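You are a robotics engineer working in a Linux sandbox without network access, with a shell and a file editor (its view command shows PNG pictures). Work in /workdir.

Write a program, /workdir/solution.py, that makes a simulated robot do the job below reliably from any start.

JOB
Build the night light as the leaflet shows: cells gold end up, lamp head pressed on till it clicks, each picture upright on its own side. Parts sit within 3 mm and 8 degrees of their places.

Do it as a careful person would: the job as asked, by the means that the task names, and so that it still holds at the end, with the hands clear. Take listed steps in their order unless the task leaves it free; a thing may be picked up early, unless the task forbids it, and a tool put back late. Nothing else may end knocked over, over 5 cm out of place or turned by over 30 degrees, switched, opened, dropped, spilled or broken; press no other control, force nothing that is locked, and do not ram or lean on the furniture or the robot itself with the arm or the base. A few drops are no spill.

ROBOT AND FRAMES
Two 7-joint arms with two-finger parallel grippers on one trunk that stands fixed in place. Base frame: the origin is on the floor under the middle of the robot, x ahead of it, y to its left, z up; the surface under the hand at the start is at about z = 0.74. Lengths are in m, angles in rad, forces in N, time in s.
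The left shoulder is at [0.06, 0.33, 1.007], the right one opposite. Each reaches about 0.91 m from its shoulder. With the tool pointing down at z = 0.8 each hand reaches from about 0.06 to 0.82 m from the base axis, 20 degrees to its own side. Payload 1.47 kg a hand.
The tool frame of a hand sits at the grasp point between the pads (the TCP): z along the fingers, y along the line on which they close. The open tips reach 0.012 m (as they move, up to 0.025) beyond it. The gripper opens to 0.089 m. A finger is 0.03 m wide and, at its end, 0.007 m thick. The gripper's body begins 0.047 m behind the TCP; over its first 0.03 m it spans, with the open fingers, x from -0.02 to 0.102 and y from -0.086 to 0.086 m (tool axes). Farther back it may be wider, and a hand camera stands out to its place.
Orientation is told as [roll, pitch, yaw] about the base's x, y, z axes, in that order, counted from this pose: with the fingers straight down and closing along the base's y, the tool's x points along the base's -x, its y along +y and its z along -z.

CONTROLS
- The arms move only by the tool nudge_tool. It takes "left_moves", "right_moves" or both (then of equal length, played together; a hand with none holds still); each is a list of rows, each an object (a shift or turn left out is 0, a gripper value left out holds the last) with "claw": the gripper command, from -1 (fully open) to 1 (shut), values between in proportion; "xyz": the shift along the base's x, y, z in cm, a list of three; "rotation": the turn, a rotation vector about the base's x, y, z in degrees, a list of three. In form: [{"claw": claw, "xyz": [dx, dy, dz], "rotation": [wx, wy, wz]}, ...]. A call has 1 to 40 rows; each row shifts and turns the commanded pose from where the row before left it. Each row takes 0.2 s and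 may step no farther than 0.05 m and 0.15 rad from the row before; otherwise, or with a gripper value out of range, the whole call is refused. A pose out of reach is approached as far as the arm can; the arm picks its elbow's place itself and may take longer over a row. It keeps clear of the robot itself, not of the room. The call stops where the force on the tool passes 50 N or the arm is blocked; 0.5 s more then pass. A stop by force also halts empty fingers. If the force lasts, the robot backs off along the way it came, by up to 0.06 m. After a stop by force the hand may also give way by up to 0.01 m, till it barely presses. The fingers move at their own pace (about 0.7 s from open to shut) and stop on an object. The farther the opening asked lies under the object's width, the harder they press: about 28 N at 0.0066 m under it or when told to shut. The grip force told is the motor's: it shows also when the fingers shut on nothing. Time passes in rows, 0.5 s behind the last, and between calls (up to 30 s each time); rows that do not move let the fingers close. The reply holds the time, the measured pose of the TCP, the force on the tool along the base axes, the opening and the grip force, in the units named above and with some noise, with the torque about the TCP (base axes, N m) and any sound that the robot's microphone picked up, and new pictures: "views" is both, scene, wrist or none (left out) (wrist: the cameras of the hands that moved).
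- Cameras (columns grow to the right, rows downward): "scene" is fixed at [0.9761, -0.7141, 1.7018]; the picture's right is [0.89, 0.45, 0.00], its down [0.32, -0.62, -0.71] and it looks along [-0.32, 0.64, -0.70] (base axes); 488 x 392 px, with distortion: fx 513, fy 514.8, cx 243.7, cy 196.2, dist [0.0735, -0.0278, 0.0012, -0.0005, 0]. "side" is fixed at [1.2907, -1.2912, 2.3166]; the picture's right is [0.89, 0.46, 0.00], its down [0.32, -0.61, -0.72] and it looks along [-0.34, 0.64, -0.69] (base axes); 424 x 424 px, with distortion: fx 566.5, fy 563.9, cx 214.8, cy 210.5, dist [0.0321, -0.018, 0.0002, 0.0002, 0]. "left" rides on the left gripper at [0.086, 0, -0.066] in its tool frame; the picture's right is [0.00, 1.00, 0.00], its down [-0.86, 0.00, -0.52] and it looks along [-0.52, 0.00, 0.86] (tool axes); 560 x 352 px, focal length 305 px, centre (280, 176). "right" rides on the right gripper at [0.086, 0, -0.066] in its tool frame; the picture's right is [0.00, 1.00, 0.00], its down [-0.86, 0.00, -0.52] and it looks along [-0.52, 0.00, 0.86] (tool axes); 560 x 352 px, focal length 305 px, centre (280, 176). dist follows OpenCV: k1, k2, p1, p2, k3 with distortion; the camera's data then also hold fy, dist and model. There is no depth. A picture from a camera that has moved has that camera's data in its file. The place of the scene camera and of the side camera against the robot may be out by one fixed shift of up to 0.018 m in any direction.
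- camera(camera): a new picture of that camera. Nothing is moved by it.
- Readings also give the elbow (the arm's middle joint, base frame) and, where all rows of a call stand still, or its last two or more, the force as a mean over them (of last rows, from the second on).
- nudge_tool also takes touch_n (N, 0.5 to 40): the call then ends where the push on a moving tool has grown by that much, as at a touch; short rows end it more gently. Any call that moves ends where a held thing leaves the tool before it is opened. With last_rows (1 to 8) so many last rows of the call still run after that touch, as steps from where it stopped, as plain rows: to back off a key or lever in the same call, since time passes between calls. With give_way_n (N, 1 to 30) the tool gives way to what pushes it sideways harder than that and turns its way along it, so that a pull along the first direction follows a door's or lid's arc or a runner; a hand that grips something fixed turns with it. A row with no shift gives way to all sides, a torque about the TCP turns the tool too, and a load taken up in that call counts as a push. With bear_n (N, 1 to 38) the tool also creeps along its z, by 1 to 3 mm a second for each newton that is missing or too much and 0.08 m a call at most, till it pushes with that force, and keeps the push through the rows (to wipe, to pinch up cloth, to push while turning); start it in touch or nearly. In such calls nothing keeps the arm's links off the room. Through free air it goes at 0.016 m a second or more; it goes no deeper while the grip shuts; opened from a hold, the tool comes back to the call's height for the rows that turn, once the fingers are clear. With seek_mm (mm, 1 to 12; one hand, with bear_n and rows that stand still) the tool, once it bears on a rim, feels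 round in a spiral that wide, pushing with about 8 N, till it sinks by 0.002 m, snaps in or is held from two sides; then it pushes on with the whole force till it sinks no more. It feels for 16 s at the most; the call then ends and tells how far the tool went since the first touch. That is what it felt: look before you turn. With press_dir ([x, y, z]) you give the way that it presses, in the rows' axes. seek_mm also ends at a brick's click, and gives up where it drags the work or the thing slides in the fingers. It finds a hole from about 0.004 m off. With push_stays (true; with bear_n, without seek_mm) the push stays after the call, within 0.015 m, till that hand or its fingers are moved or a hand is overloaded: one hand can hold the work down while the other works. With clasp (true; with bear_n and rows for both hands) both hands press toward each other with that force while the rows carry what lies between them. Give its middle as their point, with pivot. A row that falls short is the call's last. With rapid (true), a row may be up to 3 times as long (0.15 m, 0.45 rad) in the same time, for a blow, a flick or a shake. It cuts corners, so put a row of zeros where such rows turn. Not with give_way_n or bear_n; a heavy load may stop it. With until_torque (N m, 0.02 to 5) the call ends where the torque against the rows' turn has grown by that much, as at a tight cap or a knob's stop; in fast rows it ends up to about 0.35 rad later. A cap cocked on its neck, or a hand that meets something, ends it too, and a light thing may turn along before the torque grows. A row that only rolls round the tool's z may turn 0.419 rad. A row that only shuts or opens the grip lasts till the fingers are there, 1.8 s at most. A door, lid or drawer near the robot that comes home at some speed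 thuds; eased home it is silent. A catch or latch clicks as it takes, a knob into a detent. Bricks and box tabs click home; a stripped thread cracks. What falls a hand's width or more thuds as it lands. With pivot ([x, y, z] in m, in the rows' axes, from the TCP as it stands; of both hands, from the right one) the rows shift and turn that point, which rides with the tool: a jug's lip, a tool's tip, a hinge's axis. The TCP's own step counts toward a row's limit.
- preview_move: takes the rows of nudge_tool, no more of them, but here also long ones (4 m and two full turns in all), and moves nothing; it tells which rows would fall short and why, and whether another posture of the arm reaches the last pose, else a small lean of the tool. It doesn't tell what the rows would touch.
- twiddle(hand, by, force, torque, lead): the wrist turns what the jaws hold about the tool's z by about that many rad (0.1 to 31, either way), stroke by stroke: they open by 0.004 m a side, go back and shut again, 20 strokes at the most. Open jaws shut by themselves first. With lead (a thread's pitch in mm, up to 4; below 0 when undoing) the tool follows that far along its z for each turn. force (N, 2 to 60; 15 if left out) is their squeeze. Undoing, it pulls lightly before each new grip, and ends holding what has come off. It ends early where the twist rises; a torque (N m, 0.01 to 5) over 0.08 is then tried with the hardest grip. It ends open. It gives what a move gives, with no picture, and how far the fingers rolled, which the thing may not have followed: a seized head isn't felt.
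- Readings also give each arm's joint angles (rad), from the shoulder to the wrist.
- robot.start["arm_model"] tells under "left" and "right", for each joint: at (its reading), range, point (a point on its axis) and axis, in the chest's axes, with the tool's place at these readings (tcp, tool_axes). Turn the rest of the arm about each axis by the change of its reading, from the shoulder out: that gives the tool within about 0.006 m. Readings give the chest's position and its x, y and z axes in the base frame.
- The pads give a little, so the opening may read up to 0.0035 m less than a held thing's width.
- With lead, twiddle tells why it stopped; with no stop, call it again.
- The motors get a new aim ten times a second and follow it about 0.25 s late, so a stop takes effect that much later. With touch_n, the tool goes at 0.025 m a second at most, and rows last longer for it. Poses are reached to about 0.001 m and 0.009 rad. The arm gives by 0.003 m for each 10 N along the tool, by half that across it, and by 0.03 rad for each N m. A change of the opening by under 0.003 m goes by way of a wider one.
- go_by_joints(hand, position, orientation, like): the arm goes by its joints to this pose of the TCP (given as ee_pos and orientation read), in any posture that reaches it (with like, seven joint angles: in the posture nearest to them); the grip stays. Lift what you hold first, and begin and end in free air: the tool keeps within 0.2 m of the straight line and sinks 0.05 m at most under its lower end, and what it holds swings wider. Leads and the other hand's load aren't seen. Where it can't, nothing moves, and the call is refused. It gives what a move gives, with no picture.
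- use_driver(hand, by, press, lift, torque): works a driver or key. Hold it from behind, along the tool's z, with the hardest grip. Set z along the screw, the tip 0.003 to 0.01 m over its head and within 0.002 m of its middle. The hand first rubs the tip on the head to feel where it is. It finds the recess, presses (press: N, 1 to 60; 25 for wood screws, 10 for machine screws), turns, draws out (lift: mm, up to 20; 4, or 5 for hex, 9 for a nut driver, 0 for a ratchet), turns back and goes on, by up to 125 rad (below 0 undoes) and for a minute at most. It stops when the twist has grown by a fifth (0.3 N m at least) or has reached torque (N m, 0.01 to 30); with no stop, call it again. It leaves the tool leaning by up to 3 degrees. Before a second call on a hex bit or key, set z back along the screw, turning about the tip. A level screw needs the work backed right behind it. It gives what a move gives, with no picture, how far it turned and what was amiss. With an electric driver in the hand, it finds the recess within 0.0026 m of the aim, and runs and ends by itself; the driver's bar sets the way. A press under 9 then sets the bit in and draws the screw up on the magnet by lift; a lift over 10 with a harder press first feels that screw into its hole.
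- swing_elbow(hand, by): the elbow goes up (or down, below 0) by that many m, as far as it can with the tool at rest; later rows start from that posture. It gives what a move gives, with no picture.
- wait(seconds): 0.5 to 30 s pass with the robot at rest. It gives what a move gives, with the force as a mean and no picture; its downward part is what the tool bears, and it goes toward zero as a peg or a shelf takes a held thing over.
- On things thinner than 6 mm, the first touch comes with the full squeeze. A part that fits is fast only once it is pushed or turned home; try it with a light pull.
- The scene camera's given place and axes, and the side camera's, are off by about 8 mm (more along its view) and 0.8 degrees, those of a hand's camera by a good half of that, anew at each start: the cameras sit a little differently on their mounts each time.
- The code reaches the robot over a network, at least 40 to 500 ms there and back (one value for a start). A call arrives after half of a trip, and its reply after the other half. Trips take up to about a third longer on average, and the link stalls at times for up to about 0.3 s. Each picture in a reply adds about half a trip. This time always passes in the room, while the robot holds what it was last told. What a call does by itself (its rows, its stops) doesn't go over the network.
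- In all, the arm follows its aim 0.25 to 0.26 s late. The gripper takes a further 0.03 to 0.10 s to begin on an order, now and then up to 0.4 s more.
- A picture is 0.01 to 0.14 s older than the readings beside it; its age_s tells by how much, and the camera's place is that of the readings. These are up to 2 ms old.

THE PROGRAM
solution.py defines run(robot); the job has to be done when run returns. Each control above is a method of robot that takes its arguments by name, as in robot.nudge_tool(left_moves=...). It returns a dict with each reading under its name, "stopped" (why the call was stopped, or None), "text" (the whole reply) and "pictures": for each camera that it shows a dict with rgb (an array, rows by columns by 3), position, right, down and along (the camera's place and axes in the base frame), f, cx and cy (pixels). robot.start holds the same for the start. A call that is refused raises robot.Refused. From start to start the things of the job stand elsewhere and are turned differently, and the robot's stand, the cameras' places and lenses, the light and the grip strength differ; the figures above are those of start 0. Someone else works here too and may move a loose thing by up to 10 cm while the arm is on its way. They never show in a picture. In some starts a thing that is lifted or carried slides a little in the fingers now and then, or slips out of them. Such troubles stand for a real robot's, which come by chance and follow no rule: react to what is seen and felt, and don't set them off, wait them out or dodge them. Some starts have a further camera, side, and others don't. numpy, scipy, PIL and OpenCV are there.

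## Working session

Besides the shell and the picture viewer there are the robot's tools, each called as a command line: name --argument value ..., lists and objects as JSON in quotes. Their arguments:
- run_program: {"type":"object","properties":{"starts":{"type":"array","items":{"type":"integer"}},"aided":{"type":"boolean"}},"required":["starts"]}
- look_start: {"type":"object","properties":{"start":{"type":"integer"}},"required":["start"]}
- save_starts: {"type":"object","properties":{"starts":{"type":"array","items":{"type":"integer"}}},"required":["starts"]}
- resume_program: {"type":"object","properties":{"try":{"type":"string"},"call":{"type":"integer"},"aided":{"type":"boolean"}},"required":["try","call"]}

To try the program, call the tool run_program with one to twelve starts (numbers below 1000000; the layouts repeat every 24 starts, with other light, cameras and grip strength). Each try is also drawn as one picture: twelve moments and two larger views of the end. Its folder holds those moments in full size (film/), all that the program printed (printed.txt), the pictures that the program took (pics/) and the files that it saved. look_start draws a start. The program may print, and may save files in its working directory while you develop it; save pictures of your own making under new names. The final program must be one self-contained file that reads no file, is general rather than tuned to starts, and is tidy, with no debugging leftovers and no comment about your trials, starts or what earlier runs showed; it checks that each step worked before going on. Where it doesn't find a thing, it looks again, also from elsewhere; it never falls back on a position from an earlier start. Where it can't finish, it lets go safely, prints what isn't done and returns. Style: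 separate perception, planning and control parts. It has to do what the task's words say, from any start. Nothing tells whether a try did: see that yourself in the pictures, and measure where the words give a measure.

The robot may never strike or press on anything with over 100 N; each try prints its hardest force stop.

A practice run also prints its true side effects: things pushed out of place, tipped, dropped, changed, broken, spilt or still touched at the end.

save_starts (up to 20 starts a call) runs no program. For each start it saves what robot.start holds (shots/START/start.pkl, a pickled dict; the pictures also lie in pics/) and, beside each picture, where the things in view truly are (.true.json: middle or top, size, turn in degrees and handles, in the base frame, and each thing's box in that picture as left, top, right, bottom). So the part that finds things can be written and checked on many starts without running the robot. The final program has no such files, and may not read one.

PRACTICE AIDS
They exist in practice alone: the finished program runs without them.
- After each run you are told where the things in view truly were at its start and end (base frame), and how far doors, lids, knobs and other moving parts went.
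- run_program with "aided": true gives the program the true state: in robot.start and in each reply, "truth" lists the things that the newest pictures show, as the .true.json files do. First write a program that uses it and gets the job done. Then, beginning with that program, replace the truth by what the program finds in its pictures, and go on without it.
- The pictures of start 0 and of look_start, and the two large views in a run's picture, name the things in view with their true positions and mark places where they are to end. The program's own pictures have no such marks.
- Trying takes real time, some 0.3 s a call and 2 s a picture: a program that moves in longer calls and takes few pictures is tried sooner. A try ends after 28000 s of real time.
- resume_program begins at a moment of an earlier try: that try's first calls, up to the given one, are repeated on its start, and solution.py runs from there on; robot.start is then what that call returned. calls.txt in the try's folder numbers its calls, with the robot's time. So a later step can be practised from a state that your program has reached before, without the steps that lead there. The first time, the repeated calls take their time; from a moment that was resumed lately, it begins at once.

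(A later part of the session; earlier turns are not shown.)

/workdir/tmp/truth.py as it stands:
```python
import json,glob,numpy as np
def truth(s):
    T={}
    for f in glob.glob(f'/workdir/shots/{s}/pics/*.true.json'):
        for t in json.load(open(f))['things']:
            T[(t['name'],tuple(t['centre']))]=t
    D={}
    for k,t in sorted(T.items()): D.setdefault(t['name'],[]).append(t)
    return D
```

```bash
cd /workdir && cat src/g_job.py tmp/harness.py tmp/exp1.py tmp/dev.py tmp/t10.py; ls runs
```

```text
# ----------------------------------------------------------------------------
# Control: the job
# ----------------------------------------------------------------------------

# For each kind of part: how far it is lifted out of its holder, and how deep it goes into its place.
LIFTS = {"cell": 0.024, "lamp": 0.02, "post": 0.024, "panel": 0.034, "frame": 0.02, "roof": 0.02}
DEPTHS = {"cell": 0.018, "lamp": 0.039, "post": 0.013, "panel": 0.119, "frame": 0.009, "roof": 0.010}
HOVER = 8 * MM
MOUNT_SPREAD = np.array([0.004] * 3 + [0.007] * 3)


class Job:
    def __init__(self, robot):
        self.robot, self.kit = robot, Kit()
        self.eyes = Eyes(self.kit)
        self.hands = [Hand(robot, name) for name in HANDS]
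        self.active = None

    # Moving about

    def obstacles(self, *but):
        return Obstacles(thing for thing in self.kit.known()
                         if thing not in but and all(thing.root is not hand.mount for hand in self.hands))

    def go(self, hand, target):
        """Takes the hand to a pose, after the other one has made way."""
        if self.active is not hand:
            for other in self.hands:
                if other is not hand:
                    self.travel(other, self.parking(other))
            self.active = hand
        self.travel(hand, target)

    def travel(self, hand, target):
        here = hand.tool
        way = route(hand.arm, self.obstacles(), hand.body(), here, target, hand.read("joint angles"))
        if way is None:
            raise Setback(f"no free way for the {hand.name} arm")
        if way[0] is not here:
            hand.move(way[0])
        hand.swing(way[1])
        if way[1] is not target:
            hand.move(target)

    @staticmethod
    def parking(hand):
        side = np.sign(hand.arm.shoulder[1])
        return pose((0.33, side * 0.45, 1.09), tool_rotation(np.pi))

    # Finding the kit

    def look_down(self, hand, spot, height):
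        arm = hand.arm
        azimuth = arm.azimuth(spot)
        R = tool_rotation(azimuth + np.pi, np.radians(31))
        for distance in np.arange(max(norm((spot - arm.shoulder)[:2]), 0.42), 0.3, -0.02):
            eye = np.r_[arm.shoulder[:2] + distance * np.array([np.cos(azimuth), np.sin(azimuth)]), height]
            target = pose(eye - R @ CAMERA_MOUNT[:3, 3], R)
            if arm.strain(target) < 0.5:
                break
        self.go(hand, target)
        return hand.look()

    def look_around(self, hand, thing, distance=0.2):
        """Views of a thing from several sides."""
        views, middle = [], thing.pose[:3, 3] + Z * 0.02
        obstacles = self.obstacles()
        for turned in (-1.9, 0.0, 1.9):
            heading = hand.arm.azimuth(middle) + np.pi + turned
            for tilt, far in itertools.product((0, 20, 40), (distance, distance + 0.05, distance + 0.1)):
                R = tool_rotation(heading, np.radians(tilt if turned == 0 else 0))
                target = pose(middle - R @ apply(CAMERA_MOUNT, Z * far), R)
                if hand.arm.strain(target) < 0.7 and obstacles.clearance(placed(hand.body(), target)) > 0.02:
                    self.go(hand, target)
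                    views.append(hand.look())
                    break
        return views

    def survey(self):
        scene = self.robot.start["pictures"]["scene"]
        middle = scene["position"] + scene["along"] * (TABLE + 0.04 - scene["position"][2]) / scene["along"][2]
        for hand in self.hands:
            hand.slide(Z * max(1.09 - hand.tool[2, 3], 0), 0.04)
        left, right = self.hands
        views = [self.look_down(hand, middle + (x, y, 0), 1.17)
                 for hand, x, y in ((left, -0.12, 0.1), (left, 0.1, 0.1), (right, -0.1, -0.15), (right, 0.12, -0.15))]
        kit = self.kit
        for thing in kit.loose:
            log("search", thing.name, self.eyes.search(views, thing, middle, 0.45))
        for hand in (right, left):
            views += self.look_around(hand, kit.base)
        spreads = {left.camera: np.r_[MOUNT_SPREAD, 0, 0, 0.004], right.camera: np.r_[MOUNT_SPREAD, 0.002, 0.002, 0.004]}
        self.eyes.fit(views, {thing: self.eyes.on_table(thing) for thing in (kit.base, kit.frame, kit.tray, kit.rack)},
                      spreads, reaches=(10, 8, 6, 4, 3, 2, 1.5, 1.5))
        for hand in self.hands:
            hand.camera.calibrated = True
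            log("camera", hand.name, hand.camera.error * 1000)
        for thing in (kit.lamp, kit.roof, kit.leaflet):
            self.eyes.locate(views, thing)
        for thing in kit.loose:
            log("found", thing.name, thing.pose[:3, 3], np.degrees(yaw_of(thing.pose)), self.eyes.confidence(views, thing))
        self.tell_apart(views)

    def tell_apart(self, views):
        """Finds the base's red tab and the panels' colours."""
        kit = self.kit
        scores, first = [], kit.base.pose
        for S in symmetries(kit.base.shape):
            kit.base.pose = first @ S
            points = apply(kit.base.pose, BASE_TAB)
            seen = [lookup(view.likeness("red"), view.project(points[self.eyes.in_sight(view, kit.base, points)])) for view in views]
            seen = np.concatenate(seen)
            scores.append(seen.sum() / (len(seen) + 1) + self.eyes.support(views, kit.base)[0])
        log("tab", scores)
        kit.base.pose = first @ symmetries(kit.base.shape)[np.argmax(scores)]
        panels = list(kit.panels.values())
        match = np.array([[self.eyes.colour_match(views, panel, colour) or 0 for panel in panels] for colour in PANEL_COLOURS.values()])
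        order = max(itertools.permutations(range(4)), key=lambda order: match[range(4), order].sum())
        log("colours", match[range(4), order])
        for (name, colour), k in zip(PANEL_COLOURS.items(), order):
            kit.panels[name] = panels[k]
            panels[k].name, panels[k].shape = name + " panel", panel_shape(colour)

    # One part

    def choose(self, kind, part, place):
        obstacles, best = self.obstacles(part), (np.inf,)
        turns = symmetries(part.shape)
        for grasp, hand in itertools.product(sorted(grasps_for(kind), key=lambda grasp: grasp.cost), self.hands):
            cost = grasp.cost + 0.08 * (hand is not self.active)
            pick, i = best_stance(hand.arm, obstacles, grasp, part.pose @ turns, LIFTS[kind], best[0] - cost)
            put, j = best_stance(hand.arm, obstacles, grasp, shifted(self.kit.base.pose @ place @ turns, Z * grasp.short),
                                 DEPTHS[kind] + HOVER - grasp.short, -1 if i is None else best[0] - cost - pick)
            if cost + pick + put < best[0]:
                best = cost + pick + put, hand, grasp, turns[i], turns[j]
        if np.isinf(best[0]):
            raise Setback(f"no grasp reaches the {part.name} and its place")
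        log("cost", best[0])
        return best[1:]

    def remeasure(self, view, thing):
        before = thing.pose
        self.eyes.fit([view], {thing: self.eyes.on_table(thing)}, reaches=(4, 3, 2, 1.5))
        log("remeasure", thing.name, (thing.pose - before)[:3, 3] * 1000, np.degrees(wrap(yaw_of(thing.pose) - yaw_of(before))),
            self.eyes.support([view], thing), self.eyes.confidence([view], thing))

    def pick(self, hand, kind, part, grasp, turned):
        above = max(LIFTS[kind], 0.04)
        self.go(hand, shifted(part.pose @ turned @ grasp.local, Z * above))
        hand.set_opening(grasp.opening)
        view = hand.look()
        self.remeasure(view, part.root)
        show(self, view, "pick")
        target = part.pose @ turned @ grasp.local
        tips = Z * finger_reach(grasp.width)
        hand.trim(shifted(target, Z * above), tips, 1.2 * MM)
        hand.slide(-Z * above, 5 * MM, touch_n=4)
        hand.trim(target, tips, 1.0 * MM)
        hand.set_opening(0)
        part.attach(hand.mount, inverse(hand.tool) @ part.pose @ turned)
        log("gripped", hand.gap, part.local[:3, 3] * 1000, inverse(grasp.local)[:3, 3] * 1000)
        hand.slide(Z * LIFTS[kind], 5 * MM)

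    def in_hand(self, hand, view):
        part = hand.held
        before = part.pose
        frame = hand.tool @ pose(Z * 0.012)
        self.eyes.fit([view], {part: (part.pose, frame, np.array([0.001, 0.0005, 0.0004, 0.006, 0.01, 0.006]))}, reaches=(4, 3, 2, 1.5))
        D = inverse(frame) @ part.pose @ inverse(before) @ frame
        log("in hand", D[:3, 3] * 1000, np.degrees(turn_vector(D[:3, :3])), self.eyes.support([view], part))

    def put(self, hand, kind, part, grasp, place):
        base = self.kit.base
        hover = DEPTHS[kind] + HOVER
        self.go(hand, shifted(base.pose @ place @ inverse(part.local), Z * hover))
        view = hand.look()
        self.remeasure(view, base)
        self.in_hand(hand, view)
        show(self, view, "put")
        seated = base.pose @ place
        hand.trim(shifted(seated @ inverse(part.local), Z * hover), part.local[:3, 3])
        experiment(self, hand, kind, part, grasp, seated)
        hand.set_opening(grasp.opening)
        part.attach(base, place)
        hand.slide(Z * 0.04, 8 * MM)
        view = hand.look()
        self.remeasure(view, base)
        log("placed", self.eyes.support([view], part))
        show(self, view, "after")

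    def fit_part(self, kind, part, place):
        hand, grasp, turned, turned_there = self.choose(kind, part, place)
        log("==", part.name, hand.name, np.degrees(tool_angles(grasp.local)), grasp.width)
        self.pick(hand, kind, part, grasp, turned)
        self.put(hand, kind, part, grasp, place @ turned_there)

    def steps(self):
        kit = self.kit
        return ([("cell", part, place) for part, place in zip(kit.cells, CELL_PLACES)] + [("lamp", kit.lamp, LAMP_PLACE)]
                + [("post", part, place) for part, place in zip(kit.posts, POST_PLACES)]
                + [("panel", kit.panels[name], place) for name, place in PANEL_PLACES.items()]
                + [("frame", kit.frame, FRAME_PLACE), ("roof", kit.roof, ROOF_PLACE)])

# ---- development harness ----
import pickle, time, traceback
np.set_printoptions(precision=2, suppress=True, linewidth=200)
LOG = open('log.txt', 'w'); T0 = time.time(); SHOWN = []
def fmt(a):
    if isinstance(a, (float, np.floating)): return f'{a:.4g}'
    if isinstance(a, (tuple, list)): return '(' + ' '.join(map(fmt, a)) + ')'
    if isinstance(a, np.ndarray) and a.size and np.abs(a).max() < 1.3 and a.shape == (3,): return np.array2string(a, precision=4)
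    return str(a)
def log(*a): LOG.write(' '.join(map(fmt, a)) + '\n'); LOG.flush()
def show(job, view, name, s=2):
    im = cv2.resize((255 * (np.clip(view.image[:, :, ::-1], 0, 255) / 255.) ** .65).astype(np.uint8), None, fx=s, fy=s, interpolation=cv2.INTER_CUBIC)
    for t in job.kit.known():
        P, n = job.eyes.edges(view, t, False); sh, st = job.eyes.measure(view, P, n, 2)
        for p, a, b in zip(view.project(P), sh, st): cv2.circle(im, tuple((((p + .5) * s - .5) * 8).round().astype(int).tolist()), 8, (0, 255, 0) if abs(a) < 1.1 and b > .04 else (0, 0, 255), -1, cv2.LINE_AA, 3)
    SHOWN.append(name); cv2.imwrite(f'o{len(SHOWN):03d}_{name}.jpg', im, [cv2.IMWRITE_JPEG_QUALITY, 90]); log('   shown', len(SHOWN), name)
class Spy:
    def __init__(self, robot): self.r = robot; self.start = robot.start; self.Refused = robot.Refused; self.n = 0; self.rec = open('replies.pkl', 'wb'); pickle.dump(('start', {}, robot.start), self.rec)
    def __getattr__(self, k):
        def call(**kw):
            r = getattr(self.r, k)(**kw); self.n += 1; self.last = r
            pickle.dump((k, kw, r), self.rec); self.rec.flush()
            h = next((h for h in HANDS if h + '_moves' in kw), kw.get('hand'))
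            if h and h + '_ee_pos' in r:
                rows = kw.get(h + '_moves', []); d = np.sum([x.get('xyz', [0, 0, 0]) for x in rows] + [[0, 0, 0]], 0) * 10
                o = {a: b for a, b in kw.items() if not a.endswith('_moves')} if k == 'nudge_tool' else f"{k} e{np.round((np.array(r[h + '_ee_pos']) - kw.get('position', 0)) * 1000, 1)} q{np.round(r[h + '_joint angles'], 2)}"
                extra = [l[:110] for l in r['text'].split('\n') if l and not l.startswith(('t:', 'left_', 'right_', 'chest', 'stopped')) and 'joints allow' not in l]
                log(f'      #{self.n} {h[0]} {len(rows)}r', np.round(d, 1), [x['claw'] for x in rows if 'claw' in x] or '', o or '', '->', (np.array(r[h + '_ee_pos']) * 1000).round(1), 'F', np.round(r.get(h + '_mean force', r[h + '_ft_force']), 1), 'g', r[h + '_finger_gap'], (r['stopped'] or '')[:70], 't', r['t'], ' / '.join(extra)[:300] if (r['stopped'] or 'heard' in r['text'] or 'reach' in r['text'] or 'seek_mm' in kw) else '')
            return r
        return call
def truth_log(job, name):
    for t in job.robot.last.get('truth') or []:
        if name in t['name']: log('   truth', t['name'], np.array(t['centre']), t.get('yaw'), t.get('tilt'), t.get('foot_top_z'))
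def experiment(job, hand, kind, part, grasp, seated):
    def err(): return (part.pose - seated)[:3, 3] * 1000
    log('  hover err', err(), np.degrees(turn_vector(part.pose[:3,:3] @ seated[:3,:3].T)))
    def down(to, stride, touch=9):
        stop = hand.slide(-Z * (err()[2] * MM - to), stride, touch_n=touch); log('  down', err()); return stop
    entry = 0.110 if kind == 'panel' else DEPTHS[kind]
    stop = down(entry - 0.006, 1.5 * MM)
    for k in range(8):
        if not (stop and err()[2] * MM > entry - 0.004): break
        log('  MISS'); show(job, hand.look(), 'miss')
        off = 1.5 * MM * np.array([np.cos(k * 2.4), np.sin(k * 2.4), 0])
        hand.slide(Z * 0.005, 5 * MM)
        hand.trim(shifted(seated @ inverse(part.local), Z * (entry + 0.004) + off), part.local[:3, 3])
        stop = down(entry - 0.006, 1.5 * MM)
    if grasp.short:
        down(grasp.short, 4 * MM); return
    if err()[2] > 10 and kind != 'lamp': down(0.005, 4 * MM)
    down(-0.004, 1.2 * MM, 20 if kind == 'lamp' else 9)
    if kind in ('post', 'frame', 'roof') and not job.kit.posts[1].root is job.kit.base or kind in ('frame', 'roof'):
        hand.send([STILL] * 5, bear_n=20, press_dir=[0, 0, -1])
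        log('  bear', err(), hand.force, hand.reply.get('heard'))
        hand.slide(Z * 0.005, 5 * MM)
        hand.slide(Z * (0.004 - err()[2] * MM), 1 * MM)
        hand.send([STILL] * 2)
        log('  pull', err(), hand.force, hand.reply.get('heard'))
        down(-0.003, 1.2 * MM)

def run(robot):
    robot = Spy(robot)
    job = Job(robot)
    try:
        job.survey()
        for step in job.steps():
            job.fit_part(*step)
            truth_log(job, step[1].name); truth_log(job, 'base')
            log('time', time.time() - T0, robot.last['t'])
    except Exception:
        log(traceback.format_exc()); print(traceback.format_exc()[-200:])
import sys,pickle,glob,re,time,os
sys.path.insert(0,'/workdir/tmp')
for f in sorted(glob.glob('/workdir/src/[a-f]_*.py')): exec(compile(open(f).read(),f,'exec'))
from truth import truth
from mont import mont
np.set_printoptions(precision=3,suppress=True,linewidth=170)
def overlay(eyes,view,things,s=2,spots=False,gamma=.65):
    im=cv2.resize((255*(np.clip(view.image[:,:,::-1],0,255)/255.)**gamma).astype(np.uint8),None,fx=s,fy=s,interpolation=cv2.INTER_CUBIC)
    for t in things:
        if t.pose is None: continue
        P,n=eyes.edges(view,t)
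        sh,st=eyes.measure(view,P,n,2)
        for p,a,b in zip(view.project(P),sh,st): cv2.circle(im,tuple((((p+.5)*s-.5)*8).round().astype(int).tolist()),8,(0,255,0) if abs(a)<1.1 and b>.04 else (0,0,255),-1,cv2.LINE_AA,3)
    return im
def truth_poses(s):
    D=truth(s%24); o={}
    def T(t,off=(0,0,0)): return upright(t['centre'][0],t['centre'][1],TABLE,np.radians(t['yaw']))@pose(off)
    for k,n,off in (('base','night light base',(0,.002,0)),('frame','top frame',(0,0,0)),('roof','lantern roof',(0,0,0)),('lamp','lamp head',(0,0,0)),('leaflet','night light leaflet',(0,-.0965,0))):
        if n in D: o[k]=T(D[n][0],off)
    o['rack']=T(D['cat panel'][0],(0,-.02,0))
    c=np.mean([t['centre'] for t in D['battery cell']],0) if 'battery cell' in D else None
    if c is not None: o['tray']=T({'centre':c,'yaw':D['battery cell'][0]['yaw']},(0,.055,0))
    return o
def cam_prior(first): return np.array([.004]*3+[.007]*3+([1e-5,1e-5,.004] if first else [.002,.002,.004]))
def load_survey(s):
    R=pickle.load(open('/workdir/tmp/surv_fit.pkl','rb'))[s]; D=pickle.load(open('/workdir/'+R['file'],'rb'))
    kit=Kit(); eyes=Eyes(kit); cams={h:Camera() for h in HANDS}
    for k,T in R['poses'].items(): getattr(kit,k).pose=T
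    for h in HANDS: cams[h].error=R['cams'][h]; cams[h].calibrated=True
    return kit,eyes,[View(p,cams[h],.0888) for h,p in D['views']]
SURV=[0,3,7,9,12,13,15,17,19,20,23]
def crop(eyes,view,thing,r=.07,size=400,things=None,z=.02):
    c=apply(thing.pose,[0,0,z]); p=view.project(c); d=apply(inverse(view.pose),c)[2]; rp=r/d*view.focal; s=size/2/rp
    M=np.array([[s,0,size/2-s*p[0]],[0,s,size/2-s*p[1]]])
    im=cv2.warpAffine((255*(np.clip(view.image[:,:,::-1],0,255)/255.)**.65).astype(np.uint8),M,(size,size),flags=cv2.INTER_CUBIC)
    for t in ([thing] if things is None else things):
        P,n=eyes.edges(view,t); sh,st=eyes.measure(view,P,n,2)
        for q,a,b in zip(view.project(P),sh,st): cv2.circle(im,tuple(((q*s+M[:,2])*8).round().astype(int).tolist()),8,(0,255,0) if abs(a)<1.1 and b>.04 else (0,0,255),-1,cv2.LINE_AA,3)
    return im
def replies(d):
    f=open(f'/workdir/runs/{d}/replies.pkl','rb'); R=[]
    while True:
        try: R.append(pickle.load(f))
        except EOFError: return R
exec(open('/workdir/tmp/dev.py').read())
exec(open('/workdir/src/g_job.py').read())
def log(*a): global LAST; LAST=a
R=replies('009_start2'); arm=Arm(R[0][2],'left')
print(arm.home, R[0][2]['arm_model']['left']['tool_axes'])
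for i in (1,4,20,43,154):
    r=R[i][2]; ro,t,h=r['left_orientation']; T=pose(r['left_ee_pos'],tool_rotation(h,t,ro))
    print((arm.tool_at(r['left_joint angles'])-T)[:3].ravel().round(3), np.abs(arm.tool_at(arm.posture(T)[0])-T).max().round(4))
class Rb: pass
for s in range(24):
    rb=Rb(); rb.start=pickle.load(open(f'shots/{s}/start.pkl','rb')); job=Job(rb); kit=job.kit
    for k,T in truth_poses(s).items(): getattr(kit,k).pose=T
    P=list(kit.panels.values()); kit.panels=dict(moon=P[0],star=P[1],cat=P[2],cloud=P[3])
    out=[];t0=time.time()
    for kind,t,place in job.steps():
        try: h,g,_,_=job.choose(kind,t,place); job.active=h; out.append(f"{h.name[0].upper()}{np.degrees(tool_angles(g.local)[1]):.0f}{'e' if g.short else ''}:{LAST[1]:.1f}")
        except Setback: out.append('XXXX')
        t.attach(kit.base,place)
    print(s,round(time.time()-t0,1),' '.join(out))
003_start2
004_start0
005_start2
006_start2
007_start13
007_start19
008_start0
008_start12
008_start13
008_start15
008_start17
008_start20
008_start23
008_start3
008_start7
008_start9
009_start2
010_start0
010_start2
011_start0
011_start2
011_start20
011_start7
```

```bash
cd /workdir && ls runs/011_start7 | head -60 && grep -n "== post" runs/011_start7/log.txt && awk '/== post/{c++} c>=1' runs/011_start7/log.txt | cut -c1-230 | head -130
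```

```text
calls.txt
film
film.png
log.txt
o001_pick.jpg
o002_put.jpg
o003_after.jpg
o004_pick.jpg
o005_put.jpg
o006_after.jpg
o007_pick.jpg
o008_put.jpg
o009_after.jpg
o010_pick.jpg
o011_put.jpg
o012_after.jpg
o013_pick.jpg
o014_put.jpg
o015_after.jpg
o016_pick.jpg
o017_put.jpg
o018_after.jpg
o019_pick.jpg
o020_put.jpg
o021_after.jpg
o022_pick.jpg
o023_put.jpg
o024_after.jpg
o025_pick.jpg
o026_put.jpg
o027_after.jpg
o028_pick.jpg
o029_put.jpg
o030_after.jpg
o031_pick.jpg
o032_put.jpg
o033_after.jpg
o034_pick.jpg
o035_put.jpg
o036_after.jpg
o037_pick.jpg
o038_put.jpg
o039_after.jpg
pics
printed.txt
replies.pkl
solution.py
166:== post left [  0.   0. -90.] 0.018
218:== post left [  0.   0. 180.] 0.018
266:== post left [0. 0. 0.] 0.018
309:== post left [  0.   0. -90.] 0.018
== post left [  0.   0. -90.] 0.018
      #92 l 3r [ 0.  0. 80.]   -> [539.6  -7.7 933.2] F [ 0.3 -0.1 -0.1] g 0.0619  t 164 
      #93 l 0r [0 0 0]  go_by_joints e[-0.4 -1.1 -0. ] q[ 0.2   0.44 -0.    1.55  0.    1.15 -0.01] -> [640.7 214.2 934.8] F [-0.7  0.2  0.7] g 0.0619  t 166 
      #94 l 1r [  0.4   1.1 -32.1]   -> [641.5 215.2 904.9] F [0.  0.4 0.7] g 0.0619  t 166.8 
      #95 l 1r [0 0 0] (0.3258)  -> [640.8 216.5 902.9] F [ 0. -0. -0.] g 0.0304  t 168.7 
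      #96 l 1r [0. 0. 0.]  {'views': 'wrist'} -> [640.8 216.3 902.9] F [-0.   0.2 -0.3] g 0.0304  t 169.4 
remeasure post holder [-0.1263  0.0541 -0.    ] -0.1036 (0.9354 570) 0.9018
   shown 10 pick
      #97 l 9r [  0.   0. -40.]  {'touch_n': 4} -> [641.8 217.6 862.9] F [-0.9  0.1  0.2] g 0.0304  t 172.3 
      #98 l 1r [-0.4 -2.2  0.2]   -> [642.2 215.1 862.9] F [ 0.4 -0.3 -0.6] g 0.0304  t 173.1 
      #99 l 1r [0 0 0] (1)  -> [641.9 214.7 862.8] F [-0.  -0.  -0.2] g 0.0179  t 174.2 
gripped 0.0179 [ -1.33  -0.26 104.51] [  0.     0.   104.82]
      #100 l 5r [ 0.  0. 24.]   -> [640.8 215.  887.4] F [-0.4  0.4 -0.7] g 0.0179  t 175.8 
      #101 l 4r [  0.    0.  137.4]   -> [ 639.4  215.1 1023.4] F [-0.5 -0.2  0. ] g 0.0179  t 177.4 
      #102 l 0r [0 0 0]  go_by_joints e[-0.2 -0.2 -0.3] q[ 0.53  0.15  0.11  1.7  -0.03  1.3   0.93] -> [ 482.3   22.6 1024.5] F [ 0.6  0.6 -0.4] g 0.0179  t 179.2 
      #103 l 4r [   0.2    0.2 -139.7]   -> [481.1  24.9 886.1] F [-0.2 -0.7 -0.3] g 0.0179  t 180.6 
      #104 l 1r [0. 0. 0.]  {'views': 'wrist'} -> [481.5  24.9 885.4] F [ 0.  -0.  -0.3] g 0.0179  t 181.4 
remeasure base [-0.093   0.1614  0.    ] 0.05595 (0.9669 151) 0.9386
in hand [0.3111 0.4567 0.2418] [0.2686 0.6026 0.0076] (0.798 85)
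   shown 11 put
      #105 l 1r [ 0.4 -1.7 -0.5]   -> [482.4  22.1 885.1] F [ 0.1 -0.2 -0.5] g 0.0179  t 182.5 
      #106 l 1r [-0.4  1.  -0.2]   -> [482.6  22.5 884.5] F [ 0.1  0.  -0.5] g 0.0179  t 183.3 
      #107 l 1r [-0.5  0.6  0.2]   -> [481.9  24.  884.2] F [-0.3  0.1  0.8] g 0.0179  t 184.1 
  hover err [ 0.03  0.57 20.35] [-0.1349 -0.0107 -0.2627]
      #108 l 9r [  0.    0.  -13.3]  {'touch_n': 9} -> [482.6  22.9 875.6] F [0.4 1.  6.5] g 0.0179  t 186.4 
  down [ 1.27 -0.15 11.75]
      #109 l 2r [ 0.   0.  -6.7]  {'touch_n': 9} -> [482.3  22.8 864.7] F [0.6 1.  0.1] g 0.0179  t 187.4 
  down [ 0.5715 -0.3701  0.8461]
      #110 l 5r [ 0.   0.  -4.8]  {'touch_n': 9} -> [482.6  23.1 864.3] F [0.4 1.5 1. ] g 0.0179 stopped in row 5 (left hand): the force on the tool changed by as much t 189.3 
  down [ 0.5146 -0.7192  0.4499]
      #111 l 5r [0. 0. 0.]  {'bear_n': 20, 'press_dir': [0, 0, -1]} -> [484.9  22.4 862.1] F [-3.3  3.6 14.6] g 0.0179  t 190.8 
  bear [ 3.26 -1.07 -1.75] [-3.28  3.64 14.56] None
      #112 l 2r [0. 0. 5.]   -> [484.4  22.8 862. ] F [-0.1  3.   9.7] g 0.0179  t 191.8 
      #113 l 6r [0.  0.  5.9]   -> [482.7  23.3 862. ] F [1.6 0.1 0.3] g 0.0179  t 193.6 
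      #114 l 2r [0. 0. 0.]   -> [482.8  23.4 862. ] F [0.9 0.9 0.5] g 0.0179  t 194.5 
  pull [ 1.12 -0.3  -1.85] [0.92 0.87 0.49] None
      #115 l 1r [ 0.   0.  -1.1]  {'touch_n': 9} -> [483.   23.4 861.9] F [0.3 2.  2.5] g 0.0179  t 195.3 
  down [ 1.12 -0.36 -1.95]
      #116 l 1r [0 0 0] (0.3258)  -> [483.   23.3 860.9] F [0.4 0.1 0.5] g 0.0299  t 196.2 
      #117 l 6r [ 0.  0. 40.]   -> [483.2  24.9 901. ] F [-0.4  0.2 -0.2] g 0.0299  t 198 
      #118 l 1r [0. 0. 0.]  {'views': 'wrist'} -> [483.2  24.7 900.8] F [-0.1 -0.6  0.1] g 0.0299  t 198.8 
remeasure base [ 0.0331 -0.4738 -0.    ] 0.4374 (0.9398 273) 0.8827
placed (0.9151 123)
   shown 12 after
   truth grooved post [0.481 0.022 0.813] -73 0 (0.747 0.879)
   truth grooved post [0.629 0.157 0.812] -102 0 (0.746 0.878)
   truth grooved post [0.695 0.204 0.812] 168 0 (0.746 0.878)
   truth grooved post [0.683 0.146 0.812] -12 0 (0.746 0.878)
   truth post holder [0.634 0.185 0.749] -102 0 (0.74 0.758)
   truth night light base [ 0.538 -0.01   0.759] -73 0 (0.74 0.778)
time 313.4 198.8
cost 0.1002
== post left [  0.   0. 180.] 0.018
      #119 l 1r [ 0.  0. 20.]   -> [482.9  25.  920.9] F [ 0.   0.3 -0.7] g 0.0299  t 200.6 
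      #120 l 0r [0 0 0]  go_by_joints e[ 0.4 -0.1 -0.6] q[ 0.26  0.46  0.05  1.55 -0.02  1.13 -1.46] -> [629.6 156.5 920.2] F [-0.1 -0.8 -0.7] g 0.0299  t 204 
      #121 l 1r [ -0.4   0.1 -17.2]   -> [629.2 155.9 904.5] F [ 0.7  0.4 -0.1] g 0.0299  t 204.8 
      #122 l 1r [0. 0. 0.]  {'views': 'wrist'} -> [629.1 156.1 904.1] F [ 0.4 -0.1  0. ] g 0.0299  t 205.5 
remeasure post holder [-0.2248  0.2652 -0.    ] 0.004893 (0.9305 362) 0.8803
   shown 13 pick
      #123 l 9r [  0.   0. -40.]  {'touch_n': 4} -> [628.5 157.3 864.1] F [ 0.5 -0.9  0.7] g 0.0299  t 208.2 
      #124 l 1r [ 0.9 -0.8 -1.3]   -> [628.9 156.1 862.7] F [ 0.3 -0.5 -0.6] g 0.0299  t 209 
      #125 l 1r [0 0 0] (1)  -> [629.  156.1 863. ] F [ 0.2  0.  -0. ] g 0.0183  t 210 
gripped 0.0183 [ -0.92  -0.61 104.97] [  0.     0.   104.82]
      #126 l 5r [ 0.  0. 24.]   -> [629.6 156.2 886.5] F [-0.4  0.5  0.4] g 0.0183  t 211.5 
      #127 l 3r [ 0.   0.  98.5]   -> [630.2 156.8 984.2] F [ 0.2 -0.5  0.5] g 0.0183  t 213 
      #128 l 0r [0 0 0]  go_by_joints e[ 0.5 -0.4 -0. ] q[ 0.75  0.44 -0.03  1.4   0.01  1.29  1.02] -> [510.5 -68.3 985. ] F [-0.8 -0.3 -0.6] g 0.0183  t 216.6 
      #129 l 3r [  -0.5    0.4 -100. ]   -> [511.  -69.  885.8] F [0.8 0.2 0.6] g 0.0183  t 217.7 
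      #130 l 1r [0. 0. 0.]  {'views': 'wrist'} -> [510.5 -69.2 885.3] F [ 0.3 -0.3 -0.5] g 0.0183  t 218.5 
remeasure base [ 0.2313  0.0908 -0.    ] -0.07109 (0.9202 285) 0.8819
in hand [0.0754 0.3823 0.1527] [-0.0586  0.4978 -0.002 ] (0.752 86)
   shown 14 put
      #131 l 1r [-0.8  1.8  0. ]   -> [509.2 -66.4 884.9] F [ 0.2 -0.3 -0.5] g 0.0183  t 219.7 
      #132 l 1r [ 0.5 -1.1  0.3]   -> [509.8 -67.8 885.4] F [ 0.3  0.8 -0.4] g 0.0183  t 220.5 
  hover err [-0.12  0.11 21.08] [ 0.2669  0.1021 -0.1448]
      #133 l 10r [  0.    0.  -14.1]  {'touch_n': 9} -> [509.6 -67.  871.7] F [ 1.2 -1.  -0.3] g 0.0183  t 223.1 
  down [-0.12  0.97  7.38]
      #134 l 10r [  0.    0.  -11.4]  {'touch_n': 9} -> [509.7 -67.4 864.2] F [-0.7  1.4  5.8] g 0.0183  t 225.6 
  down [ 0.0182  0.8034 -0.119 ]
      #135 l 5r [0. 0. 0.]  {'bear_n': 20, 'press_dir': [0, 0, -1]} -> [510.4 -67.9 860.3] F [-2.2  3.2 14.9] g 0.0183  t 227.2 
  bear [ 1.28 -0.07 -4.02] [-2.19  3.18 14.89] None
      #136 l 2r [0. 0. 5.]   -> [510.2 -68.2 860.3] F [-0.5  2.8 10.4] g 0.0183  t 228.1 
      #137 l 9r [0. 0. 8.]   -> [508.9 -66.7 861.9] F [ 1.5 -0.3  0. ] g 0.0183  t 230.5 
      #138 l 2r [0. 0. 0.]   -> [509.  -66.8 862.4] F [ 0.4  0.1 -0.1] g 0.0183  t 231.4 
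  pull [-0.75  1.27 -1.92] [ 0.43  0.06 -0.09] None
      #139 l 1r [ 0.   0.  -1.1]  {'touch_n': 9} -> [509.1 -67.1 860.5] F [0.2 0.1 0.1] g 0.0183  t 232.2 
  down [-0.65  0.97 -3.82]
      #140 l 1r [0 0 0] (0.3258)  -> [509.1 -67.  860.4] F [ 0.1 -0.1  0.3] g 0.03  t 233.2 
      #141 l 6r [ 0.  0. 40.]   -> [508.7 -67.3 900.8] F [ 0.2 -0.8 -0.5] g 0.03  t 234.9 
      #142 l 1r [0. 0. 0.]  {'views': 'wrist'} -> [508.7 -67.3 901. ] F [-0.3 -0.3  0. ] g 0.03  t 235.7 
remeasure base [-0.7485 -0.1174 -0.    ] -0.2892 (0.9065 394) 0.8361
placed (0.9119 122)
   shown 15 after
   truth grooved post [0.481 0.022 0.813] -74 0 (0.747 0.879)
   truth grooved post [ 0.508 -0.067  0.813] 17 0 (0.747 0.879)
   truth grooved post [0.695 0.204 0.812] 168 0 (0.746 0.878)
   truth grooved post [0.683 0.146 0.812] -12 0 (0.746 0.878)
   truth post holder [0.634 0.185 0.749] -102 0 (0.74 0.758)
   truth night light base [ 0.537 -0.01   0.759] -73 0 (0.74 0.778)
time 377.2 235.7
cost 0.02723
== post left [0. 0. 0.] 0.018
      #143 l 1r [ 0.  0. 20.]   -> [509.1 -67.3 919.9] F [-0.4  1.1  0.5] g 0.03  t 237.4 
      #144 l 0r [0 0 0]  go_by_joints e[0.6 0.4 0.3] q[ 0.22  0.66 -0.03  1.23  0.02  1.24 -0.02] -> [695.5 205.1 921.3] F [ 0.9 -0.1  0.7] g 0.03  t 239.3 
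      #145 l 1r [ -0.6  -0.4 -18.4]   -> [693.5 203.8 901.9] F [ 0.3 -0.5  0.1] g 0.03  t 240.4 
      #146 l 1r [0. 0. 0.]  {'views': 'wrist'} -> [693.6 203.9 902. ] F [ 0.  -0.   0.1] g 0.03  t 241.1 
remeasure post holder [ 0.2568 -0.2811 -0.    ] -0.001258 (0.9567 342) 0.8444
   shown 16 pick
      #147 l 1r [1.3 0.3 0.9]   -> [695.7 204.8 902.5] F [-0.1  0.1  0. ] g 0.03  t 242.2 
      #148 l 9r [  0.   0. -40.]  {'touch_n': 4} -> [695.6 204.9 863.7] F [-0.7  0.   0.7] g 0.03  t 244.6 
      #149 l 1r [-0.6 -0.7 -0.8]   -> [695.2 203.9 862.9] F [ 0.4  1.1 -0.2] g 0.03  t 245.4 
      #150 l 1r [0 0 0] (1)  -> [695.5 204.5 862.8] F [-0.4 -0.2  0.2] g 0.0181  t 246.3 
gripped 0.0181 [ -0.66   0.75 104.71] [  0.     0.   104.82]
      #151 l 5r [ 0.  0. 24.]   -> [694.6 203.5 887.2] F [ 0.4  0.3 -0.8] g 0.0181  t 248.1 
      #152 l 4r [  0.    0.  137.6]   -> [ 695.4  203.9 1024.8] F [-0.4  0.9 -0.7] g 0.0181  t 249.8 
      #153 l 0r [0 0 0]  go_by_joints e[-0.4 -0.3  0.2] q[ 0.6   0.73  0.01  0.83 -0.01  1.58 -0.68] -> [ 598.   -40.7 1025. ] F [-0.1 -1.3  0. ] g 0.0181  t 251.3 
      #154 l 4r [   0.4    0.3 -140.2]   -> [599.  -41.9 884.7] F [ 0.   0.4 -0.4] g 0.0181  t 252.8 
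      #155 l 1r [0. 0. 0.]  {'views': 'wrist'} -> [599.  -42.  884.9] F [-0.1  0.3 -0.3] g 0.0181  t 253.6 
remeasure base [ 0.1961  0.1817 -0.    ] -0.07359 (0.9187 312) 0.8103
in hand [ 0.5738 -0.2528  0.0201] [0.1459 0.9654 0.0136] (0.6085 86)
   shown 17 put
      #156 l 1r [-0.7  2.  -0.1]   -> [598.5 -38.5 884.9] F [-0.6 -0.1 -0.4] g 0.0181  t 254.9 
      #157 l 1r [-0.1 -1.  -0.1]   -> [598.3 -40.2 884.9] F [-0.2  0.3 -0.4] g 0.0181  t 255.7 
  hover err [-0.2  -0.13 21.13] [ 0.0394  0.0987 -0.1778]
      #158 l 10r [  0.    0.  -14.1]  {'touch_n': 9} -> [598.6 -40.1 876.5] F [-0.6  1.   7.8] g 0.0181  t 258.3 
  down [ 0.3   0.02 12.73]
      #159 l 2r [ 0.   0.  -7.7]  {'touch_n': 9} -> [599.5 -42.6 875.8] F [-1.7 -1.1 14.6] g 0.0181  t 259.3 
  down [ 1.85 -3.59 12.03]
      #160 l 14r [  0.   0. -16.]  {'touch_n': 9} -> [600.1 -44.4 862.1] F [-0.5 -2.3 17.1] g 0.0181  t 262.6 
  down [ 2.89 -6.14 -1.65]
      #161 l 1r [0 0 0] (0.3258)  -> [600.  -44.5 862.2] F [ 0.2 -0.2  0.3] g 0.0301  t 264 
```

```bash
cd /workdir && cat > tmp/m4.py <<'E'
import sys,cv2,numpy as np
fs=sys.argv[2:]; cols=int(sys.argv[1])
ims=[cv2.imread(f) for f in fs]
w=1800//cols
ims=[cv2.resize(i,(w,int(i.shape[0]*w/i.shape[1])),interpolation=cv2.INTER_AREA) for i in ims]
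h=max(i.shape[0] for i in ims)
ims=[np.pad(i,((0,h-i.shape[0]),(0,0),(0,0))) for i in ims]
while len(ims)%cols: ims.append(np.zeros_like(ims[0]))
cv2.imwrite('/workdir/tmp/m.png',np.vstack([np.hstack(ims[i:i+cols]) for i in range(0,len(ims),cols)]))
E
python3 tmp/m4.py 2 runs/011_start7/o011_put.jpg runs/011_start7/o014_put.jpg runs/011_start7/o017_put.jpg runs/011_start7/o020_put.jpg
```

```text
(no output)
```

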